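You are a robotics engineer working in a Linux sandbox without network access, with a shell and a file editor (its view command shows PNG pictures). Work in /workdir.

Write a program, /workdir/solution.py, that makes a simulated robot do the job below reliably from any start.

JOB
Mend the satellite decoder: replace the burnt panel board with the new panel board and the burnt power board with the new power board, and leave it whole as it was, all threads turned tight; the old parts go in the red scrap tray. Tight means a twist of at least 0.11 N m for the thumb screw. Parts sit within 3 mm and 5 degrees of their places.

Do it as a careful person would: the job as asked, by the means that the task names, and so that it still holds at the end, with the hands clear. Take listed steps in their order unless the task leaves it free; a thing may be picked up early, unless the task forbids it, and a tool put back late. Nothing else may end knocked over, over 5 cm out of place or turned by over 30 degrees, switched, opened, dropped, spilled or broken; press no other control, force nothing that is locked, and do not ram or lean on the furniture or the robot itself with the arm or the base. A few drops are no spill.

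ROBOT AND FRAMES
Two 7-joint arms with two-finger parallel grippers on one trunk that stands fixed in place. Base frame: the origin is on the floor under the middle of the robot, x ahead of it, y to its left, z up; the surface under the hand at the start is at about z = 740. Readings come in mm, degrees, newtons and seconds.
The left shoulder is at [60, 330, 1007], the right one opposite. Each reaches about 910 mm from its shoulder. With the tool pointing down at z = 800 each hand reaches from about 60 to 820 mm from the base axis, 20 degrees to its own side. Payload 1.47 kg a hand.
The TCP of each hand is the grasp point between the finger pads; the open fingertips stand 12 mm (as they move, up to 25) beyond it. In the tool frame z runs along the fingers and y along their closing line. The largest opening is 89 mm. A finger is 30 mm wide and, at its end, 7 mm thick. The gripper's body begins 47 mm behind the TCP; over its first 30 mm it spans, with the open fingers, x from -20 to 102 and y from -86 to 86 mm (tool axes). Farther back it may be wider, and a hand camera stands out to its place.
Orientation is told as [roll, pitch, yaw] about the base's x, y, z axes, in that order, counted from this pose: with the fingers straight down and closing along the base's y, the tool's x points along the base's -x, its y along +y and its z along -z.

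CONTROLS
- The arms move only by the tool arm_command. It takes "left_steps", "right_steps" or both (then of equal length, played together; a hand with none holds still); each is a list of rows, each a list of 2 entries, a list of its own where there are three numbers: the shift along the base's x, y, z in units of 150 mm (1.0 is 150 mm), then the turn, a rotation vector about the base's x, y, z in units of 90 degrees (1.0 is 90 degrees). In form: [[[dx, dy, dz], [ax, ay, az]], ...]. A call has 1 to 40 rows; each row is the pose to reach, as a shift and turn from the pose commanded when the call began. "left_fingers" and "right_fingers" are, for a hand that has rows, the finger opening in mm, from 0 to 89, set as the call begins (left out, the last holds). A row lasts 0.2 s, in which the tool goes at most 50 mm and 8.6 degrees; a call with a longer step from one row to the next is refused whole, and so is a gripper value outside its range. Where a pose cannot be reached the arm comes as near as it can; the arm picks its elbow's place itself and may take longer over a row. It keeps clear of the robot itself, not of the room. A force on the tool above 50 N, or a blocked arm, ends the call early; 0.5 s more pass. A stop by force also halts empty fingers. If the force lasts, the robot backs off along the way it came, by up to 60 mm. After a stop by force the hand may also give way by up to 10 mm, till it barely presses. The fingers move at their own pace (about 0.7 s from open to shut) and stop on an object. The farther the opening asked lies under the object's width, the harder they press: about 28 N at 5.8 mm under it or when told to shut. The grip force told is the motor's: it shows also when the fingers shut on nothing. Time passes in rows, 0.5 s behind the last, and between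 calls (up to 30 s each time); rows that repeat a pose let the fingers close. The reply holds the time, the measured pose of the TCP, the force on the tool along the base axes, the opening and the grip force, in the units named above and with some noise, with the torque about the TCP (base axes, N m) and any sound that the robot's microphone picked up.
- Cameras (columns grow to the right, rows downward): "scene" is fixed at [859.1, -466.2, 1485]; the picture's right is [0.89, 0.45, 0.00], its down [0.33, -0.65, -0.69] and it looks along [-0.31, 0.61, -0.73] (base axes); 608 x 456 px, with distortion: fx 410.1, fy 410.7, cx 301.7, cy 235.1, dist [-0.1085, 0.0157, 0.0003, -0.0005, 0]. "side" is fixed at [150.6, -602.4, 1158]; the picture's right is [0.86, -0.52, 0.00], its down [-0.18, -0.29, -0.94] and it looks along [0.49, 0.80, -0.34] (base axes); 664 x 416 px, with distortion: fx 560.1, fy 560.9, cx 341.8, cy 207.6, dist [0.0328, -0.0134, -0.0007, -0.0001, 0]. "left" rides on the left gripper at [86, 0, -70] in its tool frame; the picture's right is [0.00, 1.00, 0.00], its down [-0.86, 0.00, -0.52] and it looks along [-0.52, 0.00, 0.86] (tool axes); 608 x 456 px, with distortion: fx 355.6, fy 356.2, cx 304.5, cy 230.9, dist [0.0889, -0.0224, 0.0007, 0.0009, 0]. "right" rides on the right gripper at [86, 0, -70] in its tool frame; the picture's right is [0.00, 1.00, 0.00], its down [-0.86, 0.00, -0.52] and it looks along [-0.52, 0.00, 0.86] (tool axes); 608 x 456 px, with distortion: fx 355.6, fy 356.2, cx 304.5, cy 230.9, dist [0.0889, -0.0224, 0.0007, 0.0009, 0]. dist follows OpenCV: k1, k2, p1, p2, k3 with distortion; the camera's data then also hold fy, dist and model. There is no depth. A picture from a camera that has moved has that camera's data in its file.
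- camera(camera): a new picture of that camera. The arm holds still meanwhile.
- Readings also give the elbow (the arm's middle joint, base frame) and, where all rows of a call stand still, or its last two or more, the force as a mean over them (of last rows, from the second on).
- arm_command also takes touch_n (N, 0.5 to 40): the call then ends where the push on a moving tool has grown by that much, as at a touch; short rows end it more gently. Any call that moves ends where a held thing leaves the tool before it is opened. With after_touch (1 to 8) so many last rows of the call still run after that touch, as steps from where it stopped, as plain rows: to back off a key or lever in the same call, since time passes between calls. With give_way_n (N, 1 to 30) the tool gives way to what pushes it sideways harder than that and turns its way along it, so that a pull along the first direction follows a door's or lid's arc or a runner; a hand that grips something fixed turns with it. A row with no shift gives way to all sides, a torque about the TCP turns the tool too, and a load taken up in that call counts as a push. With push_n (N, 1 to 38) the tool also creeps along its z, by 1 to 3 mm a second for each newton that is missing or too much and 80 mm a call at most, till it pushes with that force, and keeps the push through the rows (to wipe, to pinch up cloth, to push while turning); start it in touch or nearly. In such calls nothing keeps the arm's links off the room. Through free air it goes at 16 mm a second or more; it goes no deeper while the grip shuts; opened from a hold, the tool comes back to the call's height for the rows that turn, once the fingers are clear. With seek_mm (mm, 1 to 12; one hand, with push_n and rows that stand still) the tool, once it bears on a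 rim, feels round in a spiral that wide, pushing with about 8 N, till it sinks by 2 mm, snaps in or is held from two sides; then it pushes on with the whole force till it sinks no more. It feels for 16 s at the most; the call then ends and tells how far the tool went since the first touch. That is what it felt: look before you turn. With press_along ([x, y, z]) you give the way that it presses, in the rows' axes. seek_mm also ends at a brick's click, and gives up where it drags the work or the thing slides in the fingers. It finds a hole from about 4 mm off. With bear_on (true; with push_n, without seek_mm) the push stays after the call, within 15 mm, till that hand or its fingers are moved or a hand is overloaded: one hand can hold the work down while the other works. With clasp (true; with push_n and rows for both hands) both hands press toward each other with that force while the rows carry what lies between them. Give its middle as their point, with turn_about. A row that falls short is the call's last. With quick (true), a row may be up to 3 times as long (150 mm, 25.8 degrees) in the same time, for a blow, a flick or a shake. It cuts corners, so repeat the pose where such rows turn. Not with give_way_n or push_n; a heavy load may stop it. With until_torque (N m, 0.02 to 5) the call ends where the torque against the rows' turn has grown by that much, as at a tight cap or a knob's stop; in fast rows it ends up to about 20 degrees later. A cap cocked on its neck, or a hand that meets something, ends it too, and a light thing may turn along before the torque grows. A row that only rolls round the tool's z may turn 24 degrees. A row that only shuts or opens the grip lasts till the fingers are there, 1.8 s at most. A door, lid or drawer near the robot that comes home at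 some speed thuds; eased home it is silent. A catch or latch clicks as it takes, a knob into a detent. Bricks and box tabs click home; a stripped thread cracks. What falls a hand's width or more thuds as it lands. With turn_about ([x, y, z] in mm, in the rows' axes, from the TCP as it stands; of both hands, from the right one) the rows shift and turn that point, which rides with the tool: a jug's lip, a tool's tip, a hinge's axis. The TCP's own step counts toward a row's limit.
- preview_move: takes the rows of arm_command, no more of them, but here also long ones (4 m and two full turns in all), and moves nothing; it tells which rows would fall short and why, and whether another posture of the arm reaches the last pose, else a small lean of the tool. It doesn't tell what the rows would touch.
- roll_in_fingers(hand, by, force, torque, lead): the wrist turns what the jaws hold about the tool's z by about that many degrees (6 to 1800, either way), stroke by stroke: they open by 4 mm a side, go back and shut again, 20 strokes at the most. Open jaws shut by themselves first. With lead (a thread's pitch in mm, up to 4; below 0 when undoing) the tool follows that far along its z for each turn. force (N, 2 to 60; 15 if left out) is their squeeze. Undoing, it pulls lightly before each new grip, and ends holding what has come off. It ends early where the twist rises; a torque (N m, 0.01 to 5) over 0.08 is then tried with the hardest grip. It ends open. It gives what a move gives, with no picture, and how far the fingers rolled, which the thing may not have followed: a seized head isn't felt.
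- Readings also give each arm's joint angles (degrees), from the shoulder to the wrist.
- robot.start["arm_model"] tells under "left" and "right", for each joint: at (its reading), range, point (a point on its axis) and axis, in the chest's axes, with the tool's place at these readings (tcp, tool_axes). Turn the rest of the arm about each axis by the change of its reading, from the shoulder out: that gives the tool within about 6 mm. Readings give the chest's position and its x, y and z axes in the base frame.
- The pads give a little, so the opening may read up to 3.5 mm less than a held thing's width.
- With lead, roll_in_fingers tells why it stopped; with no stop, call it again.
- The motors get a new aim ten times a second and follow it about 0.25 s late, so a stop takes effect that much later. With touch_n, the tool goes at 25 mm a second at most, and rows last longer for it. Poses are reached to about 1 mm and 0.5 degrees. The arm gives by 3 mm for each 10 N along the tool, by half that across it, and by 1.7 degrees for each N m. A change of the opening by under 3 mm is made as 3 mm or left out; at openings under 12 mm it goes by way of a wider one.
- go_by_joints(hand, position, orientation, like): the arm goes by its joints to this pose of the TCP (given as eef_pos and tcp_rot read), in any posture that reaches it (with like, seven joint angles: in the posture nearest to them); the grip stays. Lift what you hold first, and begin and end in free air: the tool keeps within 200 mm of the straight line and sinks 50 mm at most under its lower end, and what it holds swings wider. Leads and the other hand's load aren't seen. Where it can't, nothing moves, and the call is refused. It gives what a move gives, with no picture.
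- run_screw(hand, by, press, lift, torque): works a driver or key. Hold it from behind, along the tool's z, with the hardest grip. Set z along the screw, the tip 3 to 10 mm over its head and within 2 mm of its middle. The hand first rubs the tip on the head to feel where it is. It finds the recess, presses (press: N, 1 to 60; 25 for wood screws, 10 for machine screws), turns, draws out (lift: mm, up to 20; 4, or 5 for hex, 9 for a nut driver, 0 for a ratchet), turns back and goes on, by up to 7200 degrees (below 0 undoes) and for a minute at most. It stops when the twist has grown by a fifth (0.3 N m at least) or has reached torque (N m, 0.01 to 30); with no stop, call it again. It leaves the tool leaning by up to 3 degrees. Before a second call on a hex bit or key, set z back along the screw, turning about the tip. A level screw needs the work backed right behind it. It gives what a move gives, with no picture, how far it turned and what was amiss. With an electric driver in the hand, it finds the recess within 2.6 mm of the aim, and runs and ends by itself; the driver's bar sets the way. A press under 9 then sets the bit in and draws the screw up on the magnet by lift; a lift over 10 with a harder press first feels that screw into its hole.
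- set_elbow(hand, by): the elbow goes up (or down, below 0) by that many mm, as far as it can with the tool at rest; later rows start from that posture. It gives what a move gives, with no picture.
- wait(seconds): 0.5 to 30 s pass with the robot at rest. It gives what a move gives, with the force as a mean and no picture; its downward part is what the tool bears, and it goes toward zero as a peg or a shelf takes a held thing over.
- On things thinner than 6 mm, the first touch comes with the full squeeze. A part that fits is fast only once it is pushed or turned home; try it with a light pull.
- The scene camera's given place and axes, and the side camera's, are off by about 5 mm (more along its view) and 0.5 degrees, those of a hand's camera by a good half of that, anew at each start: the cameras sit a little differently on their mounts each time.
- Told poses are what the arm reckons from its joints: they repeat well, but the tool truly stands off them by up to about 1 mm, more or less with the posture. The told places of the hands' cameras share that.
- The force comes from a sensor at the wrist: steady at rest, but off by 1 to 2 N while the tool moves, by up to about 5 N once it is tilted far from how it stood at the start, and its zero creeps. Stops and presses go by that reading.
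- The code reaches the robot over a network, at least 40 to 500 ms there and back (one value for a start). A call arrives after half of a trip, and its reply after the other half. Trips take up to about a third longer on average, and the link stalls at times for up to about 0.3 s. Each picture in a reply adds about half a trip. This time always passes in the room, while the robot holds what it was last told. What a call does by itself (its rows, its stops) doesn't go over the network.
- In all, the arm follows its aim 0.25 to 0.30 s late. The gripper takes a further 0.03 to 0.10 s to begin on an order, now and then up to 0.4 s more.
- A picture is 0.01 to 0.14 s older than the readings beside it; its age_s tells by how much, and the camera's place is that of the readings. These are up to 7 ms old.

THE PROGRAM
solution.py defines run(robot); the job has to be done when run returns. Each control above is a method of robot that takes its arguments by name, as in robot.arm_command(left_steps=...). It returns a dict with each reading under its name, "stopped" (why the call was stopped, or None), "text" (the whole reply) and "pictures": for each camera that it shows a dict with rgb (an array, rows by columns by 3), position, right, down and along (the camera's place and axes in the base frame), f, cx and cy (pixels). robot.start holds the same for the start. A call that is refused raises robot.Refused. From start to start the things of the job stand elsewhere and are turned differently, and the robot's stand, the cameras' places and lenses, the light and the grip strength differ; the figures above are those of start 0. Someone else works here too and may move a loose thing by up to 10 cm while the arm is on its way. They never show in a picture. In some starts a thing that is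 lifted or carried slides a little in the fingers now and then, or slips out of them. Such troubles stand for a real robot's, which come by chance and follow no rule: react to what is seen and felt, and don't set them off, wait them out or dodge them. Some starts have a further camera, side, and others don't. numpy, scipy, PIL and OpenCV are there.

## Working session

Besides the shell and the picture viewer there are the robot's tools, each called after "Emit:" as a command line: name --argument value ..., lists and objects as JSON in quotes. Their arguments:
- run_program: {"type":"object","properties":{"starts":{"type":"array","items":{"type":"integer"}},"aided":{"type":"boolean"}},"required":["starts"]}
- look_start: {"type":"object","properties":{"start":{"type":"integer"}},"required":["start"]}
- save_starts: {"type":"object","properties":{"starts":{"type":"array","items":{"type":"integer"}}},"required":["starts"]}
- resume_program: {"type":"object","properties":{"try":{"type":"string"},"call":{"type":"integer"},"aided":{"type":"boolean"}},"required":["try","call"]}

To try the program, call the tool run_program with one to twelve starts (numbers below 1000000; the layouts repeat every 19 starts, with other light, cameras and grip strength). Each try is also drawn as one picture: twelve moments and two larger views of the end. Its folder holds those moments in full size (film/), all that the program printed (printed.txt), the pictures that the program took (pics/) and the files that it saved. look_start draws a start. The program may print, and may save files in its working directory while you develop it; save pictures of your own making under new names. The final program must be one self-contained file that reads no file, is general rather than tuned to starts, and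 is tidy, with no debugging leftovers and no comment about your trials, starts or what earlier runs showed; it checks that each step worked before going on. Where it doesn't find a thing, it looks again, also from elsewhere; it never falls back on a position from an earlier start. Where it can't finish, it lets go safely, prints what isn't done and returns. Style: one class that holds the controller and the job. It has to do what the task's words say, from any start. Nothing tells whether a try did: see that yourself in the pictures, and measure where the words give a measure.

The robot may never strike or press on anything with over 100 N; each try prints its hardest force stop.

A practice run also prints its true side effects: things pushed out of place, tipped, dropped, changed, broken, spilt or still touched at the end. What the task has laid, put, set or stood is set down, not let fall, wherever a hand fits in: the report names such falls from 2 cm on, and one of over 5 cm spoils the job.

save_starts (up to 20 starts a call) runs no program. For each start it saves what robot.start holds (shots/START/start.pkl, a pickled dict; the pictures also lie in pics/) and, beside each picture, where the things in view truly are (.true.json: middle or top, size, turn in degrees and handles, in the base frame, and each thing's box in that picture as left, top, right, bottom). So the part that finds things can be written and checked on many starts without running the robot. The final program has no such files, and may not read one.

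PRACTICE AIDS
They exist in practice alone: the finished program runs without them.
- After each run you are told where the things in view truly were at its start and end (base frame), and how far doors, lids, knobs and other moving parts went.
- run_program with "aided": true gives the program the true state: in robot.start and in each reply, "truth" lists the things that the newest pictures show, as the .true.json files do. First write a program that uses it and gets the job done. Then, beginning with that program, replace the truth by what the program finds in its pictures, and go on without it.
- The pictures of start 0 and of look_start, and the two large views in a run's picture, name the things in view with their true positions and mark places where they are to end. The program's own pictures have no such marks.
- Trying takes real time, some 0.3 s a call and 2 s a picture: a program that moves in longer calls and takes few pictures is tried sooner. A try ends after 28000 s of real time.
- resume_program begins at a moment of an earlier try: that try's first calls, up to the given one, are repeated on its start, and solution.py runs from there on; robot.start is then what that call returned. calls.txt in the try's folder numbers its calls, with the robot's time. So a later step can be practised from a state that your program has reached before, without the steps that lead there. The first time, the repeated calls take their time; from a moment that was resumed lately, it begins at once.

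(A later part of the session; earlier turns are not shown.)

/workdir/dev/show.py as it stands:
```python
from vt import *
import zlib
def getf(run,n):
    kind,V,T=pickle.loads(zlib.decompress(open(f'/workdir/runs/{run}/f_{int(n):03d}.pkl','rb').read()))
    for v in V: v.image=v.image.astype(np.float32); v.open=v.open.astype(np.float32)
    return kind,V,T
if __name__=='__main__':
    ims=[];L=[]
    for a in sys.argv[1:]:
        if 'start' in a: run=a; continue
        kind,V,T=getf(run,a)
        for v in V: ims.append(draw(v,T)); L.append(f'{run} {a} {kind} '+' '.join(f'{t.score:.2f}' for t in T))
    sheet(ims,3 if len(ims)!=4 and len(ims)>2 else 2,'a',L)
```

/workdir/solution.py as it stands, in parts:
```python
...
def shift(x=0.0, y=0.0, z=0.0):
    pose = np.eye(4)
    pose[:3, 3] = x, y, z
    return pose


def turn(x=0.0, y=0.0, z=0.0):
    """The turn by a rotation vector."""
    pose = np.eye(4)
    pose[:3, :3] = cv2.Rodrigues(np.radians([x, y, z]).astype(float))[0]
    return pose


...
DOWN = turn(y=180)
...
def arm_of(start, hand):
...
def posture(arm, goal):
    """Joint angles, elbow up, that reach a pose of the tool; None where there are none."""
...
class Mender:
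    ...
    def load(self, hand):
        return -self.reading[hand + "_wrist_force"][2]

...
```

Emit:
run_program --starts '[35,36,37,38,39,40,41,42,43,44,45,46]' --aided true

```text
start 35: the program ran to its end; ended at 804 s after 331 calls; force stops 0; side effects: none; picture: runs/033_start35/film.png
truly, at the start (base frame, mm): decoder base middle [627.0, 30.0, 763.0], turned -75.0 degrees; new power board middle [650.0, 356.0, 752.0], turned 173.0 degrees; new panel board middle [604.0, 240.0, 744.0], turned 137.0 degrees; vented cover middle [628.0, 30.0, 774.0], turned -75.0 degrees; thumb screw middle [657.0, 139.0, 789.0], turned -75.0 degrees; thumb screw middle [709.0, -50.0, 789.0], turned -75.0 degrees; red scrap tray top [650.0, -260.0, 744.0], turned -90.0 degrees; scrap tray middle [650.0, -260.0, 754.0], turned -90.0 degrees
truly, at the end (base frame, mm): decoder base middle [627.0, 30.0, 763.0], turned -75.0 degrees; new power board middle [629.0, 88.0, 766.0], turned -74.0 degrees; new panel board middle [578.0, 16.0, 765.0], turned -74.0 degrees; vented cover middle [628.0, 30.0, 774.0], turned -75.0 degrees; thumb screw middle [656.0, 139.0, 789.0], turned -72.0 degrees; thumb screw middle [708.0, -50.0, 789.0], turned -72.0 degrees; burnt panel board middle [602.0, -241.0, 748.0], turned -90.0 degrees; burnt power board middle [681.0, -280.0, 756.0], turned -90.0 degrees; red scrap tray top [650.0, -260.0, 744.0], turned -90.0 degrees; scrap tray middle [650.0, -260.0, 754.0], turned -90.0 degrees; control board middle [390.0, -645.0, 756.0], turned -90.0 degrees
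The decoder is mended.
clock 803.4 calls 331

start 36: the program ran to its end; ended at 809 s after 349 calls; force stops 0; side effects: sat power old is still touched; picture: runs/033_start36/film.png
truly, at the start (base frame, mm): decoder base middle [629.0, -36.0, 763.0], turned -53.0 degrees; new power board middle [715.0, 181.0, 752.0], turned -44.0 degrees; new panel board middle [450.0, 311.0, 744.0], turned -37.0 degrees; vented cover middle [630.0, -36.0, 774.0], turned -53.0 degrees; thumb screw middle [617.0, 77.0, 789.0], turned -53.0 degrees; thumb screw middle [734.0, -81.0, 789.0], turned -53.0 degrees; red scrap tray top [750.0, -310.0, 744.0], turned -90.0 degrees
truly, at the end (base frame, mm): decoder base middle [453.0, -22.0, 763.0], turned -90.0 degrees; new power board middle [715.0, 181.0, 752.0], turned -44.0 degrees; new panel board middle [402.0, -21.0, 765.0], turned -90.0 degrees; vented cover middle [629.0, -23.0, 764.0], turned -90.0 degrees; link plug middle [418.0, -61.0, 773.0], turned -90.0 degrees; thumb screw middle [686.0, 75.0, 779.0], turned -52.0 degrees; thumb screw middle [684.0, -121.0, 779.0], turned -50.0 degrees; burnt panel board middle [706.0, -290.0, 748.0], turned -91.0 degrees; burnt power board middle [722.0, -261.0, 793.0], turned 90.0 degrees; red scrap tray top [750.0, -310.0, 744.0], turned -90.0 degrees; scrap tray middle [750.0, -310.0, 754.0], turned -90.0 degrees; decoder leaflet middle [935.0, 114.0, 873.0], turned -95.0 degrees
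stopped
clock 808.8 calls 349

start 37: the program ran to its end; ended at 759 s after 342 calls; force stops 0; side effects: none; picture: runs/033_start37/film.png
truly, at the start (base frame, mm): decoder base middle [581.0, -36.0, 763.0], turned -39.0 degrees; new power board middle [688.0, 138.0, 752.0], turned -179.0 degrees; new panel board middle [500.0, 295.0, 744.0], turned 134.0 degrees; vented cover middle [581.0, -36.0, 774.0], turned -39.0 degrees; thumb screw middle [541.0, 70.0, 789.0], turned -39.0 degrees; thumb screw middle [693.0, -53.0, 789.0], turned -39.0 degrees; red scrap tray top [750.0, -360.0, 744.0], turned -90.0 degrees
truly, at the end (base frame, mm): decoder base middle [452.0, -18.0, 763.0], turned -90.0 degrees; new power board middle [688.0, 138.0, 752.0], turned -179.0 degrees; new panel board middle [400.0, -18.0, 765.0], turned -90.0 degrees; vented cover middle [627.0, -18.0, 764.0], turned -90.0 degrees; link plug middle [417.0, -58.0, 773.0], turned -90.0 degrees; thumb screw middle [685.0, 80.0, 779.0], turned -50.0 degrees; thumb screw middle [684.0, -116.0, 779.0], turned -50.0 degrees; burnt panel board middle [708.0, -340.0, 748.0], turned -95.0 degrees; burnt power board middle [401.0, -260.0, 752.0], turned 90.0 degrees; red scrap tray top [750.0, -360.0, 744.0], turned -90.0 degrees
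Not done: put the burnt power board in the tray; fit the new power board; put the cover back; tighten thumb screw 1; tighten thumb screw 2; put the decoder back where it stood; draw the hands clear
clock 758.7 calls 342

start 38: the program ran to its end; ended at 594 s after 288 calls; force stops 1, the hardest at 50 N; side effects: none; picture: runs/033_start38/film.png
truly, at the start (base frame, mm): decoder base middle [670.0, 196.0, 763.0], turned -86.0 degrees; new power board middle [433.0, 212.0, 752.0], turned 124.0 degrees; new panel board middle [549.0, 444.0, 744.0], turned 152.0 degrees; vented cover middle [670.0, 196.0, 774.0], turned -86.0 degrees; thumb screw middle [721.0, 297.0, 789.0], turned -86.0 degrees; thumb screw middle [733.0, 101.0, 789.0], turned -86.0 degrees; red scrap tray top [653.0, -124.0, 744.0], turned -168.0 degrees; scrap tray middle [653.0, -124.0, 754.0], turned -168.0 degrees; decoder leaflet middle [901.0, 85.0, 873.0], turned -83.0 degrees
truly, at the end (base frame, mm): decoder base middle [421.0, -19.0, 763.0], turned -90.0 degrees; new power board middle [438.0, 35.0, 766.0], turned -90.0 degrees; new panel board middle [370.0, -18.0, 765.0], turned -90.0 degrees; vented cover middle [641.0, 86.0, 764.0], turned -90.0 degrees; link plug middle [386.0, -59.0, 773.0], turned -90.0 degrees; thumb screw middle [697.0, 184.0, 779.0], turned -51.0 degrees; thumb screw middle [697.0, -12.0, 779.0], turned -57.0 degrees; burnt panel board middle [644.0, -177.0, 748.0], turned 11.0 degrees; burnt power board middle [627.0, -97.0, 756.0], turned -169.0 degrees; red scrap tray top [653.0, -124.0, 744.0], turned -168.0 degrees
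Not done: put the cover back; tighten thumb screw 1; tighten thumb screw 2; put the decoder back where it stood; draw the hands clear
clock 593.6 calls 288

start 39: the program ran to its end; ended at 761 s after 335 calls; force stops 0; side effects: none; picture: runs/033_start39/film.png
truly, at the start (base frame, mm): decoder base middle [468.0, 36.0, 763.0], turned -84.0 degrees; new power board middle [624.0, 410.0, 752.0], turned -3.0 degrees; new panel board middle [628.0, 250.0, 744.0], turned -86.0 degrees; vented cover middle [468.0, 36.0, 774.0], turned -84.0 degrees; thumb screw middle [514.0, 139.0, 789.0], turned -84.0 degrees; thumb screw middle [535.0, -55.0, 789.0], turned -84.0 degrees; red scrap tray top [650.0, -260.0, 744.0], turned -90.0 degrees; scrap tray middle [650.0, -260.0, 754.0], turned -90.0 degrees
truly, at the end (base frame, mm): decoder base middle [467.0, 36.0, 763.0], turned -84.0 degrees; new power board middle [478.0, 92.0, 766.0], turned -84.0 degrees; new panel board middle [416.0, 29.0, 765.0], turned -84.0 degrees; vented cover middle [468.0, 36.0, 774.0], turned -84.0 degrees; thumb screw middle [514.0, 139.0, 789.0], turned -85.0 degrees; thumb screw middle [535.0, -55.0, 789.0], turned -78.0 degrees; burnt panel board middle [601.0, -281.0, 748.0], turned -91.0 degrees; burnt power board middle [681.0, -279.0, 756.0], turned -90.0 degrees; red scrap tray top [650.0, -260.0, 744.0], turned -90.0 degrees; scrap tray middle [650.0, -260.0, 754.0], turned -90.0 degrees; control board middle [390.0, -645.0, 756.0], turned -90.0 degrees
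The decoder is mended.
clock 761.1 calls 335

start 40: the program ran to its end; ended at 899 s after 459 calls; force stops 0; side effects: none; picture: runs/033_start40/film.png
truly, at the start (base frame, mm): decoder base middle [513.0, 69.0, 763.0], turned -108.0 degrees; new power board middle [703.0, 297.0, 752.0], turned -31.0 degrees; new panel board middle [699.0, 139.0, 744.0], turned -148.0 degrees; vented cover middle [513.0, 69.0, 774.0], turned -108.0 degrees; thumb screw middle [598.0, 144.0, 789.0], turned -108.0 degrees; thumb screw middle [537.0, -42.0, 789.0], turned -108.0 degrees; red scrap tray top [650.0, -260.0, 744.0], turned -90.0 degrees
truly, at the end (base frame, mm): decoder base middle [628.0, -29.0, 763.0], turned -91.0 degrees; new power board middle [646.0, 25.0, 766.0], turned -91.0 degrees; new panel board middle [576.0, -28.0, 765.0], turned -91.0 degrees; vented cover middle [629.0, -29.0, 774.0], turned -91.0 degrees; thumb screw middle [687.0, 68.0, 794.0], turned -53.0 degrees; thumb screw middle [683.0, -128.0, 794.0], turned -56.0 degrees; burnt panel board middle [601.0, -281.0, 748.0], turned -91.0 degrees; burnt power board middle [680.0, -279.0, 756.0], turned -90.0 degrees; red scrap tray top [650.0, -260.0, 744.0], turned -90.0 degrees; scrap tray middle [650.0, -260.0, 754.0], turned -90.0 degrees; control board middle [390.0, -645.0, 756.0], turned -90.0 degrees
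stopped
clock 898.6 calls 459

start 41: the program ran to its end; ended at 824 s after 324 calls; force stops 0; side effects: none; picture: runs/033_start41/film.png
truly, at the start (base frame, mm): decoder base middle [556.0, -96.0, 763.0], turned -20.0 degrees; new power board middle [669.0, 104.0, 752.0], turned -152.0 degrees; new panel board middle [554.0, 94.0, 744.0], turned -135.0 degrees; vented cover middle [557.0, -96.0, 774.0], turned -20.0 degrees; thumb screw middle [484.0, -9.0, 789.0], turned -20.0 degrees; thumb screw middle [668.0, -75.0, 789.0], turned -20.0 degrees; red scrap tray top [700.0, -360.0, 744.0], turned -90.0 degrees
truly, at the end (base frame, mm): decoder base middle [558.0, -97.0, 763.0], turned -20.0 degrees; new power board middle [512.0, -63.0, 766.0], turned -19.0 degrees; new panel board middle [541.0, -145.0, 765.0], turned -20.0 degrees; vented cover middle [558.0, -96.0, 774.0], turned -20.0 degrees; thumb screw middle [485.0, -10.0, 789.0], turned -18.0 degrees; thumb screw middle [670.0, -76.0, 789.0], turned -22.0 degrees; burnt panel board middle [651.0, -341.0, 748.0], turned -91.0 degrees; burnt power board middle [728.0, -311.0, 756.0], turned -90.0 degrees; red scrap tray top [700.0, -360.0, 744.0], turned -90.0 degrees; scrap tray middle [700.0, -360.0, 754.0], turned -90.0 degrees
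The decoder is mended.
clock 823.8 calls 324

start 42: the program ran to its end; ended at 931 s after 411 calls; force stops 0; side effects: none; picture: runs/033_start42/film.png
truly, at the start (base frame, mm): decoder base middle [546.0, 47.0, 763.0], turned -111.0 degrees; new power board middle [423.0, 366.0, 752.0], turned -24.0 degrees; new panel board middle [647.0, 348.0, 744.0], turned 20.0 degrees; vented cover middle [547.0, 46.0, 774.0], turned -111.0 degrees; thumb screw middle [635.0, 118.0, 789.0], turned -111.0 degrees; thumb screw middle [565.0, -65.0, 789.0], turned -111.0 degrees; red scrap tray top [700.0, -210.0, 744.0], turned -90.0 degrees; scrap tray middle [700.0, -210.0, 754.0], turned -90.0 degrees
truly, at the end (base frame, mm): decoder base middle [630.0, 15.0, 763.0], turned -92.0 degrees; new power board middle [648.0, 70.0, 766.0], turned -92.0 degrees; new panel board middle [578.0, 17.0, 765.0], turned -92.0 degrees; vented cover middle [631.0, 15.0, 773.0], turned -92.0 degrees; thumb screw middle [690.0, 111.0, 794.0], turned -52.0 degrees; thumb screw middle [684.0, -85.0, 794.0], turned -69.0 degrees; burnt panel board middle [652.0, -191.0, 748.0], turned -90.0 degrees; burnt power board middle [730.0, -259.0, 756.0], turned -90.0 degrees; red scrap tray top [700.0, -210.0, 744.0], turned -90.0 degrees; control board middle [440.0, -595.0, 756.0], turned -90.0 degrees
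Not done: put the cover back; tighten thumb screw 1; tighten thumb screw 2; put the decoder back where it stood; draw the hands clear
clock 931.1 calls 411

start 43: the program ran to its end; ended at 889 s after 452 calls; force stops 0; side effects: none; picture: runs/033_start43/film.png
truly, at the start (base frame, mm): decoder base middle [567.0, 70.0, 763.0], turned -141.0 degrees; new power board middle [337.0, 192.0, 752.0], turned -149.0 degrees; new panel board middle [636.0, 350.0, 744.0], turned 27.0 degrees; vented cover middle [568.0, 70.0, 774.0], turned -141.0 degrees; thumb screw middle [680.0, 88.0, 789.0], turned -141.0 degrees; thumb screw middle [528.0, -36.0, 789.0], turned -141.0 degrees; red scrap tray top [650.0, -260.0, 744.0], turned -90.0 degrees
truly, at the end (base frame, mm): decoder base middle [633.0, -28.0, 763.0], turned -92.0 degrees; new power board middle [652.0, 27.0, 766.0], turned -92.0 degrees; new panel board middle [582.0, -25.0, 765.0], turned -92.0 degrees; vented cover middle [635.0, -29.0, 774.0], turned -92.0 degrees; thumb screw middle [694.0, 68.0, 794.0], turned -57.0 degrees; thumb screw middle [687.0, -128.0, 794.0], turned -50.0 degrees; burnt panel board middle [605.0, -282.0, 748.0], turned -94.0 degrees; burnt power board middle [680.0, -281.0, 756.0], turned -90.0 degrees; red scrap tray top [650.0, -260.0, 744.0], turned -90.0 degrees; scrap tray middle [650.0, -260.0, 754.0], turned -90.0 degrees; control board middle [390.0, -645.0, 756.0], turned -90.0 degrees
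Not done: put the cover back; tighten thumb screw 1; tighten thumb screw 2; put the decoder back where it stood; draw the hands clear
clock 888.9 calls 452

start 44: the program ran to its end; ended at 841 s after 330 calls; force stops 0; side effects: none; picture: runs/033_start44/film.png
truly, at the start (base frame, mm): decoder base middle [638.0, -5.0, 763.0], turned -77.0 degrees; new power board middle [419.0, 126.0, 752.0], turned 32.0 degrees; new panel board middle [613.0, 257.0, 744.0], turned 57.0 degrees; vented cover middle [638.0, -5.0, 774.0], turned -77.0 degrees; thumb screw middle [671.0, 104.0, 789.0], turned -77.0 degrees; thumb screw middle [716.0, -87.0, 789.0], turned -77.0 degrees; red scrap tray top [650.0, -260.0, 744.0], turned -90.0 degrees; scrap tray middle [650.0, -260.0, 754.0], turned -90.0 degrees
truly, at the end (base frame, mm): decoder base middle [638.0, -5.0, 763.0], turned -77.0 degrees; new power board middle [641.0, 52.0, 766.0], turned -77.0 degrees; new panel board middle [588.0, -16.0, 765.0], turned -77.0 degrees; vented cover middle [639.0, -5.0, 774.0], turned -77.0 degrees; thumb screw middle [671.0, 103.0, 789.0], turned -77.0 degrees; thumb screw middle [716.0, -87.0, 789.0], turned -75.0 degrees; burnt panel board middle [605.0, -282.0, 748.0], turned -90.0 degrees; burnt power board middle [681.0, -241.0, 756.0], turned -90.0 degrees; red scrap tray top [650.0, -260.0, 744.0], turned -90.0 degrees; scrap tray middle [650.0, -260.0, 754.0], turned -90.0 degrees; control board middle [390.0, -645.0, 756.0], turned -90.0 degrees
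The decoder is mended.
clock 841.4 calls 330

start 45: the program ran to its end; ended at 829 s after 341 calls; force stops 0; side effects: none; picture: runs/033_start45/film.png
truly, at the start (base frame, mm): decoder base middle [576.0, 83.0, 763.0], turned -94.0 degrees; new power board middle [662.0, 350.0, 752.0], turned -29.0 degrees; new panel board middle [313.0, 256.0, 744.0], turned -28.0 degrees; vented cover middle [577.0, 83.0, 774.0], turned -94.0 degrees; thumb screw middle [640.0, 177.0, 789.0], turned -94.0 degrees; thumb screw middle [627.0, -19.0, 789.0], turned -94.0 degrees; red scrap tray top [650.0, -260.0, 744.0], turned -90.0 degrees; scrap tray middle [650.0, -260.0, 754.0], turned -90.0 degrees; decoder leaflet middle [843.0, 115.0, 873.0], turned -86.0 degrees
truly, at the end (base frame, mm): decoder base middle [575.0, 82.0, 763.0], turned -94.0 degrees; new power board middle [596.0, 136.0, 766.0], turned -94.0 degrees; new panel board middle [524.0, 85.0, 765.0], turned -94.0 degrees; vented cover middle [576.0, 82.0, 774.0], turned -94.0 degrees; thumb screw middle [639.0, 176.0, 789.0], turned -92.0 degrees; thumb screw middle [627.0, -19.0, 789.0], turned -80.0 degrees; burnt panel board middle [600.0, -242.0, 748.0], turned -91.0 degrees; burnt power board middle [681.0, -240.0, 756.0], turned -90.0 degrees; red scrap tray top [650.0, -260.0, 744.0], turned -90.0 degrees; scrap tray middle [650.0, -260.0, 754.0], turned -90.0 degrees; control board middle [390.0, -645.0, 756.0], turned -90.0 degrees
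The decoder is mended.
clock 829.1 calls 341

start 46: the program ran to its end; ended at 911 s after 331 calls; force stops 0; side effects: none; picture: runs/033_start46/film.png
truly, at the start (base frame, mm): decoder base middle [621.0, 140.0, 763.0], turned -124.0 degrees; new power board middle [423.0, 182.0, 752.0], turned 113.0 degrees; new panel board middle [679.0, 433.0, 744.0], turned 68.0 degrees; vented cover middle [622.0, 140.0, 774.0], turned -124.0 degrees; thumb screw middle [724.0, 189.0, 789.0], turned -124.0 degrees; thumb screw middle [615.0, 26.0, 789.0], turned -124.0 degrees; red scrap tray top [650.0, -210.0, 744.0], turned -90.0 degrees; scrap tray middle [650.0, -210.0, 754.0], turned -90.0 degrees
truly, at the end (base frame, mm): decoder base middle [623.0, 142.0, 763.0], turned -124.0 degrees; new power board middle [668.0, 178.0, 766.0], turned -124.0 degrees; new panel board middle [580.0, 171.0, 765.0], turned -124.0 degrees; vented cover middle [624.0, 141.0, 774.0], turned -124.0 degrees; thumb screw middle [725.0, 192.0, 789.0], turned -124.0 degrees; thumb screw middle [616.0, 29.0, 789.0], turned -121.0 degrees; burnt panel board middle [606.0, -191.0, 748.0], turned -92.0 degrees; burnt power board middle [680.0, -262.0, 756.0], turned -90.0 degrees; red scrap tray top [650.0, -210.0, 744.0], turned -90.0 degrees; control board middle [390.0, -595.0, 756.0], turned -90.0 degrees; scrap tray middle [650.0, -210.0, 754.0], turned -90.0 degrees; fence unit panel middle [565.0, -650.0, 766.0], turned -90.0 degrees
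The decoder is mended.
clock 910.4 calls 331
```

```bash
cd /workdir; python dev/rep.py 033
```

```text
033_start35 The decoder is mended. |
033_start36 stopped
clock 808.8 ca | 
     122 SLIP stopped in row 6 (right hand): the held thing left the tool; the commanded pose is now the measured one ? 
     137 SLIP stopped in row 6 (right hand): the held thing left the tool; the commanded pose is now the measured one ? 230 tray MOVED; 251 tray MOVED; 272 tray MOVED; 
     291 SLIP stopped (right hand): the held thing left the tool; the commanded pose is now the measured one ? 307 tray MOVED; 328 tray MOVED; 349 tray MOVED;
033_start37 Not done: put the burn | 202 tray MOVED; 223 tray MOVED; 241 right NOHOLD OW; 260 tray MOVED; 279 tray MOVED; 298 tray MOVED; 317 tray MOVED; 336 tray MOVED;
033_start38 Not done: put the cove | 236 right arm cannot reach its goal; 243 right arm cannot reach its goal; 250 right arm cannot reach its goal; 257 right arm cannot reach its goal; 264 right arm cannot reach its goal; 271 right arm cannot reach its goal; 278 right arm cannot reach its goal; 285 right arm cannot reach its goal;
033_start39 The decoder is mended. | 
     25 SLIP stopped in row 3 (left hand): the held thing left the tool; the commanded pose is now the measured one ?
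033_start40 stopped
clock 898.6 ca | 141 left NOHOLD NP; 277 cover does not sit right; 297 decoder MOVED; 329 decoder UNSEEN; 355 decoder UNSEEN; 381 decoder UNSEEN; 407 decoder UNSEEN; 433 decoder UNSEEN; 459 decoder UNSEEN;
033_start41 The decoder is mended. |
033_start42 Not done: put the cove | 261 cover does not sit right; 281 decoder MOVED; 306 it found no way there; nothing moved; 326 it found no way there; nothing moved; 346 it found no way there; nothing moved; 366 it found no way there; nothing moved; 388 it found no way there; nothing moved; 408 it found no way there; nothing moved;
033_start43 Not done: put the cove | 265 cover does not sit right; 285 decoder MOVED; 317 decoder UNSEEN; 343 decoder UNSEEN; 369 decoder UNSEEN; 395 decoder UNSEEN; 423 decoder UNSEEN; 450 decoder UNSEEN;
033_start44 The decoder is mended. |
033_start45 The decoder is mended. | 92 cover has come down on something;
033_start46 The decoder is mended. |
```

```bash
cd /workdir && W=170 dev/lg 033_start40 258 282 "T (scrap|burnt|new|link|decoder leaf|control)"; echo; grep -h -B3 "sit right" runs/033_start4[23]/log.txt | cut -c1-170
```

```text
258 t574 carry_cover>slide_cover r 628.9 -21.2 813.7 | 4 0 91 F -0.4 -0.5 -2.5 Tz -0.01 w 40.0 28 q 1 117 
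 T vented cover [(628, -22, 775, -89, 4)]
 T thumb screw [(684, 76, 785, -51, 4), (686, -120, 786, -54, 4)]
259 t580 travel>swing l 484.0 213.3 995.6 | 0 -22 -80 F 0.4 -0.1 -0.3 Tz -0.01 w 35.8 0 q 4 94 
260 t581 look>set_fingers l 483.9 213.2 995.3 | 0 -22 -80 F 0.5 -0.2 -0.3 Tz -0.01 w 89.0 0 q 4 94 
 fit measure 0.89 [623.3 -21. 740.6] yaw -89.3 tilt [-4.1 0.3] moved [-0.4 -0.5 -0.3] [-0.2 0.4 0. ]
 fit measure 0.87 [449.9 -22.4 740.6] yaw -89.8 tilt [0.1 0.2] moved [-0.4 0.9 0. ] [ 0. -0. -0.2]
 rel [ -0.9 173.4 -0.3] yaw 0.5 tilt [-4.2 0.1]
263 t584 line_up>slide_cover r 614.7 -12.0 813.2 | 4 0 95 F -0.4 -0.5 -1.8 Tz -0.01 w 40.0 27 q 2 114 
 T vented cover [(614, -13, 774, -85, 4)]
 T thumb screw [(663, 89, 785, -46, 4), (679, -106, 785, -50, 4)]
 T thumb screw [(663, 89, 785, -46, 4), (680, -106, 785, -50, 4)]
 T thumb screw [(663, 89, 785, -47, 4), (680, -106, 785, -50, 4)]
 fit measure 0.85 [609.6 -12.3 740.1] yaw -85.0 tilt [-4.1 0.3] moved [0.2 0.2 0. ] [-0.2 -0. -0. ]
 fit measure 0.87 [450. -22.7 740.6] yaw -89.8 tilt [0.1 0.2] moved [0.3 0.1 0. ] [ 0. -0. -0.]
 rel [ -9.9 159.7 -0.8] yaw 4.8 tilt [-4.2 0.2]
266 t589 line_up>slide_cover r 576.8 -23.9 813.5 | 4 0 90 F 0.3 2.4 -1.8 Tz -0.23 w 40.0 28 q 1 119 
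 T vented cover [(577, -25, 774, -90, 4)]
 T thumb screw [(634, 73, 786, -52, 4), (633, -123, 785, -55, 4)]
 fit measure 0.72 [571.4 -17.8 740.7] yaw -90.1 tilt [-4.1 0.4] moved [-5.6 -0.5 0.2] [-0.1 -0.2 0. ]
 fit measure 1.00 [450.3 -22.1 740.5] yaw -90.0 tilt [0.1 0.2] moved [-0.6 0.3 -0.1] [ 0. 0. -0.1]
 rel [ -4.2 121.2 -0.1] yaw -0.1 tilt [-4.2 0.2]
269 t595 line_up>slide_cover r 453.2 -28.2 824.5 | 0 0 90 F 0.1 0.5 -1.0 Tz -0.1 w 40.0 28 q 1 128 
 T decoder base [(450, -28, 763, -91, 0)]
 T vented cover [(455, -29, 785, -90, 0)]
 T thumb screw [(511, 69, 800, -51, 0), (512, -127, 801, -54, 0)]
270 t596 seat>move r 451.5 -28.2 824.0 | -1 0 90 F -0.2 0.5 -1.6 Tz -0.09 w 40.0 28 q 1 129 
 T vented cover [(454, -29, 785, -90, 1)]
 T thumb screw [(510, 68, 801, -51, 1), (510, -128, 800, -55, 1)]
 T thumb screw [(510, 68, 800, -51, 1), (510, -128, 800, -55, 1)]
 fit measure 1.00 [451.8 -22.3 750.9] yaw -89.8 tilt [0.4 0.5] moved [-0.2 -0.1 -0.1] [-0.1 0.5 -0.1]
 fit measure 1.00 [448.4 -23.1 740.7] yaw -91.0 tilt [0.1 0.2] moved [ 1. -1.8 0.2] [-0. 0. -1.]
 rel [-0.8 3.4 10.2] yaw 1.1 tilt [0.3 0.3]
273 t599 seat>lower r 449.3 -28.6 813.1 | -1 0 89 F -0.7 -0.6 -1.8 Tz 0.0 w 40.0 28 q 1 130 TOUCH
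 T decoder base [(450, -29, 763, -91, 0)]
 T vented cover [(452, -30, 774, -91, 1)]
 T thumb screw [(510, 68, 794, -52, 0), (506, -128, 794, -56, 0)]
274 t600 let_go>set_fingers r 449.4 -28.4 813.2 | -1 0 89 F -0.7 -0.5 0.3 Tz -0.01 w 63.7 0 q 1 130 
 T vented cover [(452, -29, 773, -91, 1)]
275 t602 rise>move r 449.4 -28.9 890.2 | -1 0 89 F -0.5 -0.4 0.1 Tz -0.01 w 63.7 0 q 1 130 
 fit measure 1.00 [450.4 -28.3 739. ] yaw -91.1 tilt [1.1 0. ] moved [ 5.2 1.3 -1.7] [ 1. -0.2 -0.1]
 fit measure 0.95 [448.5 -24.8 740.8] yaw -91.2 tilt [0.1 0.2] moved [1.7 0.1 0.1] [-0. 0. -0.2]
 rel [ 3.5 2. -1.8] yaw 0.1 tilt [ 1. -0.2]
!!!!! 277 RuntimeError('the cover does not sit right')
===== draw the hands clear 277
278 t604 clear_hands>set_fingers l 483.9 213.4 995.3 | 0 -22 -80 F 0.4 -0.2 -0.3 Tz 0.0 w 89.0 0 q 4 94 
279 t609 travel>swing l 471.8 392.1 1107.3 | 0 18 45 F -0.2 0.0 -0.1 Tz 0.02 w 89.0 0 q -9 -148 
280 t610 clear_hands>set_fingers r 449.4 -28.8 889.9 | -1 0 89 F -0.3 -0.3 0.3 Tz -0.01 w 77.4 0 q 1 130 
281 t617 travel>swing r 472.0 -392.2 1106.7 | 0 18 -45 F -0.6 0.0 0.2 Tz -0.03 w 77.4 0 q -12 -149 
===== put the cover back 281
282 t618 travel>swing r 416.2 -19.1 1010.2 | 0 0 -15 F -0.4 -0.2 0.1 Tz -0.01 w 77.4 0 q 17 -124 

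   fit measure 1.00 [452.3  14.5 738.3] yaw -91.7 tilt [1. 0.] moved [ 5.6  1.6 -2.3] [ 1.  -0.1  0.1]
   fit measure 1.00 [450.6  18.3 740.7] yaw -91.8 tilt [0.1 0.2] moved [1.9 0.6 0.1] [-0.  0. -0.]
   rel [ 3.7  1.8 -2.3] yaw 0.1 tilt [ 1.  -0.1]
!!!!! 261 RuntimeError('the cover does not sit right')
--
   fit measure 1.00 [456.1 -26.8 738.9] yaw -91.8 tilt [1. 0.] moved [ 5.7  1.7 -1.8] [ 0.9 -0.1  0.1]
   fit measure 0.92 [455.1 -22.  740.7] yaw -91.9 tilt [0.1 0.2] moved [1.  1.4 0. ] [-0.  0. -0.]
   rel [ 4.7  1.1 -1.8] yaw 0.1 tilt [ 0.9 -0.1]
!!!!! 265 RuntimeError('the cover does not sit right')
```

```bash
cd /workdir && W=200 dev/lg 033_start36 118 124; echo ...; W=200 dev/lg 033_start36 134 138; echo ...;  W=170 dev/lg 033_start36 226 231; echo ...; W=200 dev/lg 033_start36 289 292; echo; W=200 dev/lg 033_start39 23 26
```

```text
 fit confirm 0.98 [451.6 -21.8 740.3] yaw -90.2 tilt [0.1 0.1] moved [-0.3 -0.2 0.5] [ 0.1 0.1 -0. ]
119 t326 pick>move r 406.1 -22.3 844.9 | 0 0 -90 F -0.6 -0.1 0.1 Tz 0.0 w 12.8 0 q 1 -48 
120 t330 pick>feel r 405.5 -21.1 799.1 | 0 0 -90 F -0.5 0.1 0.0 Tz 0.0 w 12.8 0 q 1 -47 
121 t331 take_hold>set_fingers r 405.7 -21.1 799.3 | 0 0 -90 F -0.1 0.2 0.1 Tz -0.02 w 2.4 24 q 1 -47 
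122 t333 take_out>move r 405.2 -21.2 811.3 | 0 0 -90 F -0.6 0.0 0.1 Tz -0.01 w 0.0 23 q 1 -47 stopped in row 6 (right hand): the held thing left the tool; the commanded pose is now the measured one
 T burnt panel board [(402, -22, 765, -90, 3)]
!!!!! 122 RuntimeError('stopped in row 6 (right hand): the held thing left the tool; the commanded pose is now the measured one')
===== draw the hands clear 122
123 t334 clear_hands>set_fingers l 471.8 391.9 1106.9 | 0 18 45 F 0.1 0.5 -0.7 Tz 0.02 w 14.0 0 q -13 -149 
124 t336 let_go>set_fingers r 405.2 -21.3 811.2 | 0 0 -90 F -0.7 0.1 -0.1 Tz -0.01 w 12.8 0 q 1 -47 
...
134 t355 pick>move r 405.7 -21.8 845.0 | 0 0 -90 F -0.7 -0.1 -0.1 Tz 0.0 w 13.2 0 q 4 -48 
135 t358 pick>feel r 405.3 -21.0 799.4 | 0 0 -90 F -0.4 0.1 0.0 Tz 0.01 w 13.2 0 q 4 -47 
136 t360 take_hold>set_fingers r 405.5 -20.9 799.8 | 0 0 -90 F -0.3 -0.1 0.3 Tz -0.01 w 2.4 25 q 4 -47 
 T burnt panel board [(402, -22, 765, -90, 1)]
137 t362 take_out>move r 405.1 -21.2 811.4 | 0 0 -90 F -0.6 0.0 -0.3 Tz 0.0 w 0.0 22 q 4 -47 stopped in row 6 (right hand): the held thing left the tool; the commanded pose is now the measured one
 T burnt panel board [(402, -22, 765, -90, 2)]
!!!!! 137 RuntimeError('stopped in row 6 (right hand): the held thing left the tool; the commanded pose is now the measured one')
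===== draw the hands clear 137
138 t363 clear_hands>set_fingers l 471.8 391.9 1106.9 | 0 18 45 F 0.2 0.5 -0.7 Tz 0.01 w 28.0 0 q -13 -149 
...
226 t545 take_hold>set_fingers r 470.2 32.7 794.7 | 0 0 0 F -1.0 -0.3 0.1 Tz 0.0 w 24.0 28 q 4 -137 
 T burnt power board [(469, 33, 766, -90, 0)]
227 t547 take_out>move r 469.9 32.1 806.7 | 0 0 0 F -0.6 -0.1 -0.9 Tz 0.0 w 24.0 28 q 4 -137 
 T burnt power board [(469, 32, 778, -90, 0)]
228 t548 carry>move r 469.8 32.2 835.8 | 0 0 0 F -0.8 -0.1 -0.7 Tz 0.0 w 24.0 28 q 4 -137 
 T burnt power board [(469, 32, 807, -90, 0)]
229 t554 scrap>carry r 721.8 -260.1 821.3 | 0 0 0 F -0.9 -0.3 -0.5 Tz 0.0 w 24.0 28 q -4 -176 
 T burnt power board [(721, -260, 792, -90, 0)]
 T burnt power board [(721, -260, 793, -90, 0)]
!!!!! 230 RuntimeError('the tray is not where it was')
===== draw the hands clear 230
231 t555 clear_hands>set_fingers l 472.0 392.0 1107.3 | 0 18 45 F 0.3 0.3 -0.8 Tz 0.01 w 88.4 0 q 0 -148 
 T burnt power board [(721, -260, 792, -90, 0)]
...
289 t683 carry>move r 402.1 -260.0 805.7 | 1 0 -180 F -0.7 -0.2 -0.6 Tz 0.0 w 24.0 28 q 2 12 
 T burnt power board [(401, -260, 778, -90, 0)]
290 t685 rise>move r 402.0 -260.5 889.8 | 1 0 -180 F -0.3 -0.3 -0.7 Tz -0.01 w 24.0 27 q 2 11 
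 T burnt power board [(400, -261, 862, -90, 0)]
291 t688 travel>swing r 604.2 -226.7 927.1 | 0 0 -70 F -0.9 -1.2 -1.6 Tz 0.0 w 0.0 22 q 16 -95 stopped (right hand): the held thing left the tool; the commanded pose is now the measured one heard: thu
 T burnt power board [(599, -229, 752, 14, 0)]
!!!!! 291 RuntimeError('stopped (right hand): the held thing left the tool; the commanded pose is now the measured one')
===== draw the hands clear 291
292 t689 clear_hands>set_fingers l 472.3 392.2 1107.2 | 0 18 45 F 0.3 0.3 -0.7 Tz 0.0 w 88.4 0 q 0 -148 

23 t32 pick>feel l 465.7 35.4 813.0 | 0 0 -84 F 0.0 -0.4 -0.2 Tz 0.0 w 63.8 0 q -1 131 
24 t34 take_hold>set_fingers l 465.9 35.4 813.2 | 0 0 -84 F 0.1 -0.3 -0.3 Tz -0.04 w 39.9 28 q -1 131 
 T decoder base [(467, 36, 763, -84, 0)]
25 t35 carry>move l 465.9 34.8 839.4 | 0 0 -84 F 0.3 -0.3 -0.2 Tz 0.0 w 0.0 20 q -2 132 stopped in row 3 (left hand): the held thing left the tool; the commanded pose is now the measured one
 T decoder base [(467, 37, 763, -84, 0)]
 T vented cover [(468, 37, 774, -84, 0)]
 T thumb screw [(515, 141, 789, -84, 0), (534, -55, 789, -84, 0)]
!!!!! 25 RuntimeError('stopped in row 3 (left hand): the held thing left the tool; the commanded pose is now the measured one')
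===== draw the hands clear 25
26 t36 clear_hands>set_fingers r 471.4 -392.1 1107.0 | 0 18 -45 F 0.3 0.1 -0.6 Tz -0.01 w 88.9 0 q -3 -149 
```

```bash
cd /workdir && W=150 dev/lg 033_start40 282 297 "T (scrap|burnt|new|link|decoder leaf|control|thumb)"; echo; W=230 dev/lg 033_start38 0 999 | grep -E "50 N|force on"; W=150 dev/lg 033_start38 228 237 " T "
```

```text
282 t618 travel>swing r 416.2 -19.1 1010.2 | 0 0 -15 F -0.4 -0.2 0.1 Tz -0.01 w 77.4 0 q 17 -124 
283 t620 look>set_fingers r 416.2 -19.0 1010.4 | 0 0 -15 F -0.1 -0.4 0.1 Tz -0.01 w 88.3 0 q 17 -124 
285 t625 travel>swing r 477.9 -54.3 1010.5 | 0 0 135 F -0.6 0.0 0.2 Tz -0.01 w 88.3 0 q 11 79 
287 t628 travel>swing r 477.8 -2.3 1009.6 | 0 0 -135 F -0.5 -0.3 -0.3 Tz -0.01 w 88.3 0 q 6 -6 
 recognise cover 3 6s 1.00 0.18 [450.8 -28.2 739.4] yaw -91.1 tilt [1.1 0. ]
289 t637 travel>swing r 447.8 -28.2 911.8 | 1 0 -91 F -0.4 0.0 0.3 Tz -0.01 w 88.3 0 q 4 -50 
 fit confirm 1.00 [450.9 -28.2 739. ] yaw -91.1 tilt [1.2 0.1] moved [-0. 0.1 -0.4] [0.1 0.1 0. ]
 fit confirm 1.00 [450.9 -28. 739. ] yaw -91.1 tilt [1.2 0.1] moved [-0.1 -0. 0.1] [-0. -0. 0.]
291 t639 pick>move r 448.6 -28.0 857.2 | 1 0 -91 F -0.5 -0.3 0.4 Tz -0.01 w 63.7 0 q 4 -49 
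292 t642 pick>feel r 448.6 -27.8 812.4 | 1 0 -91 F -0.6 -0.1 0.0 Tz 0.0 w 63.7 0 q 1 -50 
293 t644 take_hold>set_fingers r 448.9 -28.0 812.5 | 1 0 -91 F -1.0 0.0 -0.1 Tz 0.03 w 40.0 28 q 1 -50 
294 t649 carry_cover>slide_cover r 628.1 -28.3 817.5 | -3 0 -91 F -5.2 0.3 1.5 Tz 0.01 w 40.0 28 q 1 -62 
 T decoder base [(627, -29, 764, -91, 0)]
 T vented cover [(628, -29, 778, -91, 3)]
295 t654 travel>swing l 486.3 210.3 995.6 | 0 -22 -80 F 0.4 -0.2 0.0 Tz -0.01 w 89.0 0 q 3 94 
 T decoder base [(627, -29, 763, -91, 0)]
 fit measure 0.72 [624.2 -22.5 744.3] yaw -91.2 tilt [-3.3 -0.4] moved [-5.7 -0. 0.1] [-0. -0.5 0. ]
 fit measure 0.00 [448.5 -24.8 740.8] yaw -91.2 tilt [0.1 0.2] moved [-0. 0. 0.] [ 0. -0. -0.]
 rel [ -6. 175.6 3.2] yaw -0.0 tilt [-3.4 -0.6]
!!!!! 297 RuntimeError('the decoder is not where it was')
===== draw the hands clear 297

189 t426 snap_in>lower r 397.6 -59.1 794.2 | 0 2 180 F 0.0 0.1 1.5 Tz 0.01 w 23.9 28 q 24 47 stopped in row 13 (right hand): the force on the tool passed its limit at 50 N (the readings are from after the stop); the commanded pose
228 t494 let_go>set_fingers l 440.6 34.8 794.8 | 0 0 -180 F -0.4 0.0 0.1 Tz 0.0 w 36.0 0 q 1 38 
229 t496 rise>move l 441.0 34.9 889.8 | 0 0 -180 F -0.2 0.4 -0.1 Tz -0.01 w 36.0 0 q 1 38 
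 fit measure 0.99 [438.9 34.6 755.6] yaw -89.9 tilt [0.1 0.1] moved [ 0.6 -0.7 0.1] [ 0.2 -0.1 0.1]
 fit measure 0.95 [420.6 -20. 740.2] yaw -90.0 tilt [-0. 0.2] moved [ 0.2 -0.8 0. ] [ 0. 0. -0.]
 rel [-54.7 18.3 15.2] yaw 0.1 tilt [ 0.2 -0.1]
===== put the cover back 231
232 t501 travel>swing l 471.7 392.0 1106.7 | 0 18 45 F -1.5 -0.4 0.2 Tz 0.04 w 36.0 0 q -16 -149 
233 t503 travel>swing r 641.1 -30.4 982.5 | 0 -20 90 F 0.0 -0.3 0.5 Tz 0.01 w 88.7 0 q 0 104 
 recognise cover 1 1s 0.99 0.22 [640.2 85.6 730.6] yaw -90.0 tilt [0.2 0.2]
235 t506 travel>swing r 417.3 -56.8 1004.6 | 0 0 90 F -0.3 -0.2 0.5 Tz 0.0 w 88.7 0 q 2 127 
 recognise decoder 1 1s 0.93 0.31 [419.6 -19. 740.4] yaw -90.0 tilt [-0. 0.2]
!!!!! 236 RuntimeError('the right arm cannot reach its goal')
===== draw the hands clear 236
237 t509 clear_hands>set_fingers l 472.1 392.1 1106.8 | 0 18 45 F -1.2 -0.4 -0.3 Tz 0.03 w 50.0 0 q -16 -149 
```

```bash
cd /workdir && W=170 dev/lg 033_start45 87 97 "T (scrap|burnt|new|link|control|thumb)"; ls runs/033_start36/pics | tail -3; ls runs/033_start36/pics | grep -E "^(229|230)"
```

```text
87 t247 pick>move r 448.3 -18.5 857.2 | 0 0 -90 F -0.1 0.0 0.0 Tz 0.01 w 64.1 0 q 3 -50 
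88 t250 pick>feel r 449.4 -18.3 813.2 | 0 0 -90 F 0.0 -0.1 0.2 Tz 0.02 w 64.1 0 q 3 -50 
89 t252 take_hold>set_fingers r 449.2 -18.0 813.1 | 0 0 -90 F -0.1 -0.4 0.5 Tz -0.01 w 40.0 27 q 3 -50 
 T vented cover [(452, -19, 773, -90, 1)]
90 t254 take_cover_off>move r 449.0 -17.9 820.5 | 0 0 -90 F 0.1 0.1 -2.7 Tz 0.0 w 40.0 28 q 3 -50 
 T vented cover [(452, -19, 781, -90, 1)]
91 t258 carry_cover>slide_cover r 628.0 -17.6 815.5 | -3 0 -90 F -1.7 -0.2 3.9 Tz -0.03 w 40.0 28 q 0 -62 
 T vented cover [(628, -20, 770, -90, 5)]
92 t259 set_down>lower r 628.2 -18.6 814.2 | -3 0 -90 F 0.9 -0.1 -1.8 Tz 0.0 w 40.0 28 q 0 -62 TOUCH
 T vented cover [(628, -21, 769, -90, 4)]
!!!!! 92 RuntimeError('the cover has come down on something')
===== draw the hands clear 92
93 t260 clear_hands>set_fingers l 471.9 392.3 1107.1 | 0 18 45 F 0.2 -0.2 -0.6 Tz -0.01 w 88.7 0 q -19 -149 
 T vented cover [(628, -20, 769, -90, 4)]
94 t262 carry_cover>slide_cover r 628.9 -17.3 814.5 | -3 0 -90 F 1.6 1.1 2.6 Tz 0.05 w 40.0 28 q 1 -62 
 T vented cover [(629, -20, 769, -90, 4)]
95 t263 set_down>lower r 624.8 -18.3 811.3 | -1 0 -90 F 0.1 0.0 -0.3 Tz 0.04 w 40.0 28 q 0 -62 TOUCH
 T vented cover [(626, -20, 766, -90, 2)]
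96 t264 let_go>set_fingers r 625.0 -18.3 811.4 | -1 0 -90 F -0.1 0.1 -0.3 Tz 0.01 w 63.5 0 q 0 -62 
 T vented cover [(626, -20, 764, -90, 0)]
97 t266 rise>move r 624.8 -17.7 890.8 | -1 0 -90 F 0.1 0.0 0.0 Tz 0.02 w 63.5 0 q 1 -61 
389_right.png
398_right.json
398_right.png
229_right.json
229_right.png
230_left.json
230_left.png
```

```bash
cd /workdir/dev && ls ../runs/033_start40/f_2[67]*; python show.py 033_start40 268 272 277; python -c "
from PIL import Image; print(Image.open('/workdir/v/a.png').size)"
```

```text
../runs/033_start40/f_262.pkl
../runs/033_start40/f_265.pkl
../runs/033_start40/f_268.pkl
../runs/033_start40/f_272.pkl
../runs/033_start40/f_277.pkl
(1824, 912)
```

View /workdir/v/a.png

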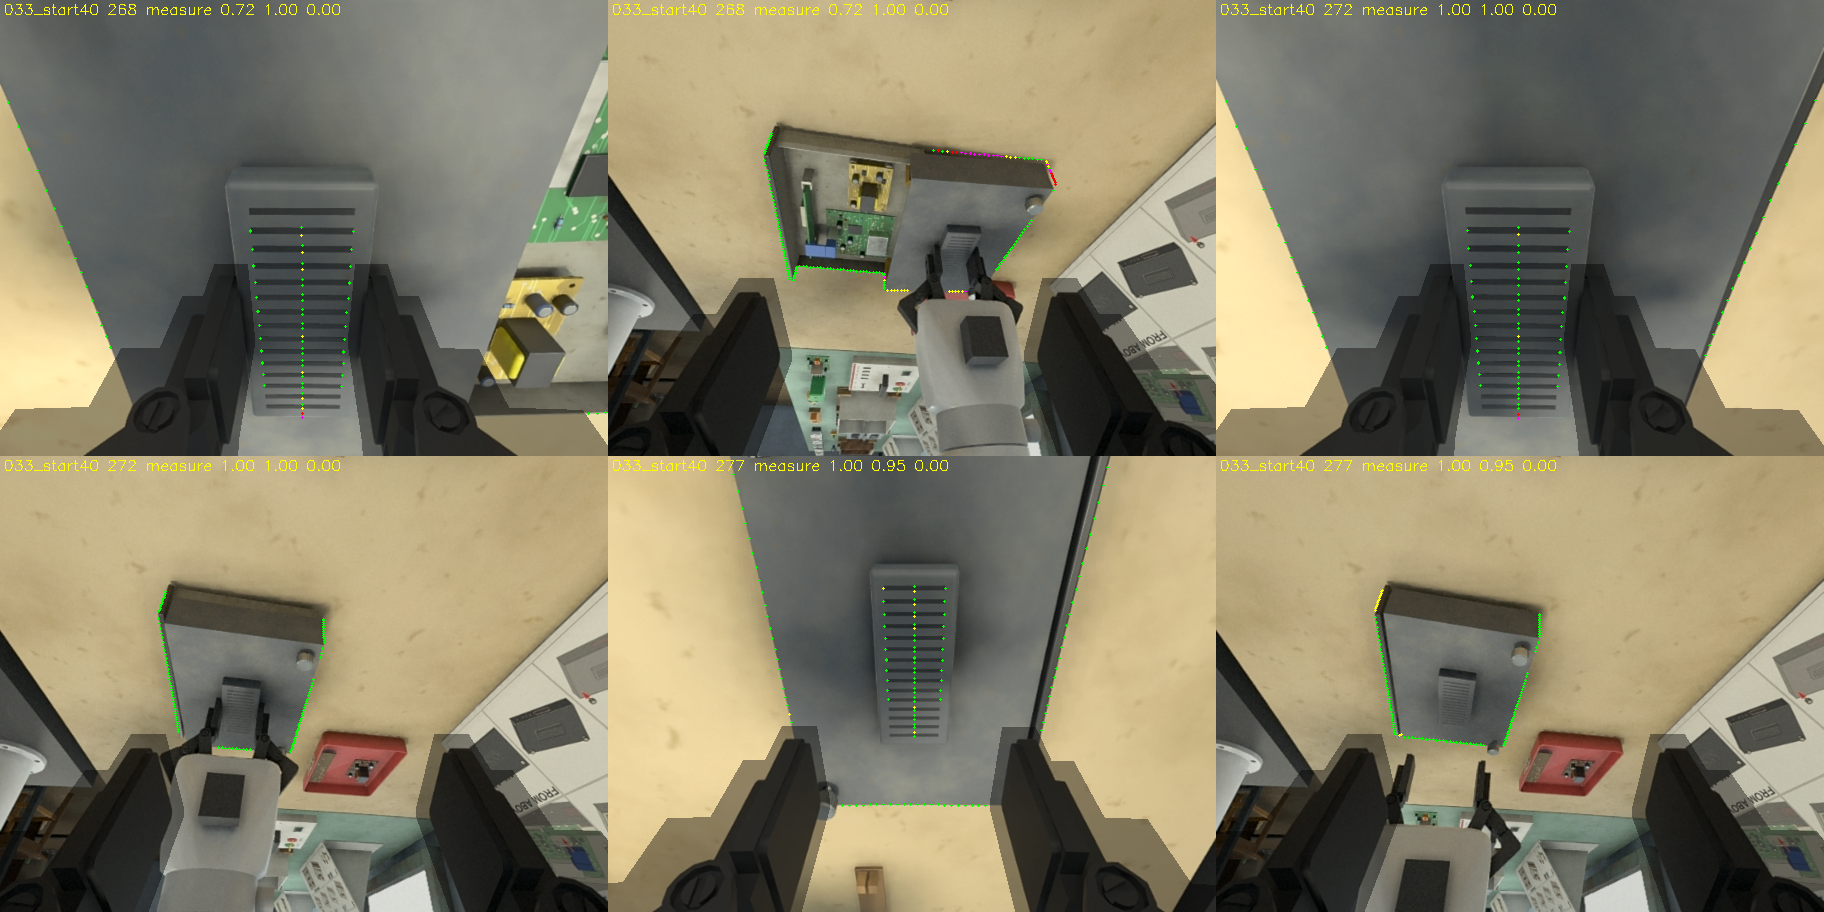

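```bash
cd /workdir && grep -nE "^ *(229|230|231)\b" runs/033_start36/calls.txt | cut -c1-150; python - <<'E'
import json,glob,numpy as np
from PIL import Image
out=[]
for run,(x,y) in (('033_start36',(721.8,-260.1)),):
    for f in sorted(glob.glob(f'/workdir/runs/{run}/pics/*_right.json')):
        j=json.load(open(f)); p=j['position']
        if abs(p[0]-(x-86))<3 and abs(p[1]-y)<3 and abs(p[2]-891)<3: out.append(f)
print(out[:3]); Image.open(out[0].replace('json','png')).save('/workdir/v/a.png')
E
cat > /tmp/t.py <<'E'
import sys,pickle,os
os.chdir('/tmp'); sys.path.insert(0,'/workdir')
from solution import *
st=pickle.load(open('/workdir/shots/0/start.pkl','rb'))
arm=arm_of(st,'right')
for z in (803,850,870,890,903,920):
  r=[]
  for yaw in (-90,90):
    a=posture(arm,shift(640.2,85.6,z)@turn(z=yaw)@DOWN); r.append(None if a is None else np.round(a))
  print(z,r)
print(arm.ends)
E
python /tmp/t.py
```

```text
229:229 553.8 s arm_command
230:230 554.1 s camera
231:231 555.4 s arm_command
['/workdir/runs/033_start36/pics/272_right.json', '/workdir/runs/033_start36/pics/294_right.json', '/workdir/runs/033_start36/pics/316_right.json']
803 [array([ 36.,  65.,   0.,  43.,   0.,  72., -54.]), array([ 36.,  65.,   0.,  43.,   0.,  72., 126.])]
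850 [array([ 36.,  64.,   0.,  37.,   0.,  79., -54.]), array([ 36.,  64.,   0.,  37.,   0.,  79., 126.])]
870 [array([ 36.,  65.,   0.,  32.,   0.,  83., -54.]), array([ 36.,  65.,   0.,  32.,   0.,  83., 126.])]
890 [None, None]
903 [None, None]
920 [None, None]
[[-175.  175.]
 [-116.  118.]
 [-175.  175.]
 [  -3.  181.]
 [-175.  175.]
 [ -95.  178.]
 [-175.  175.]]
```

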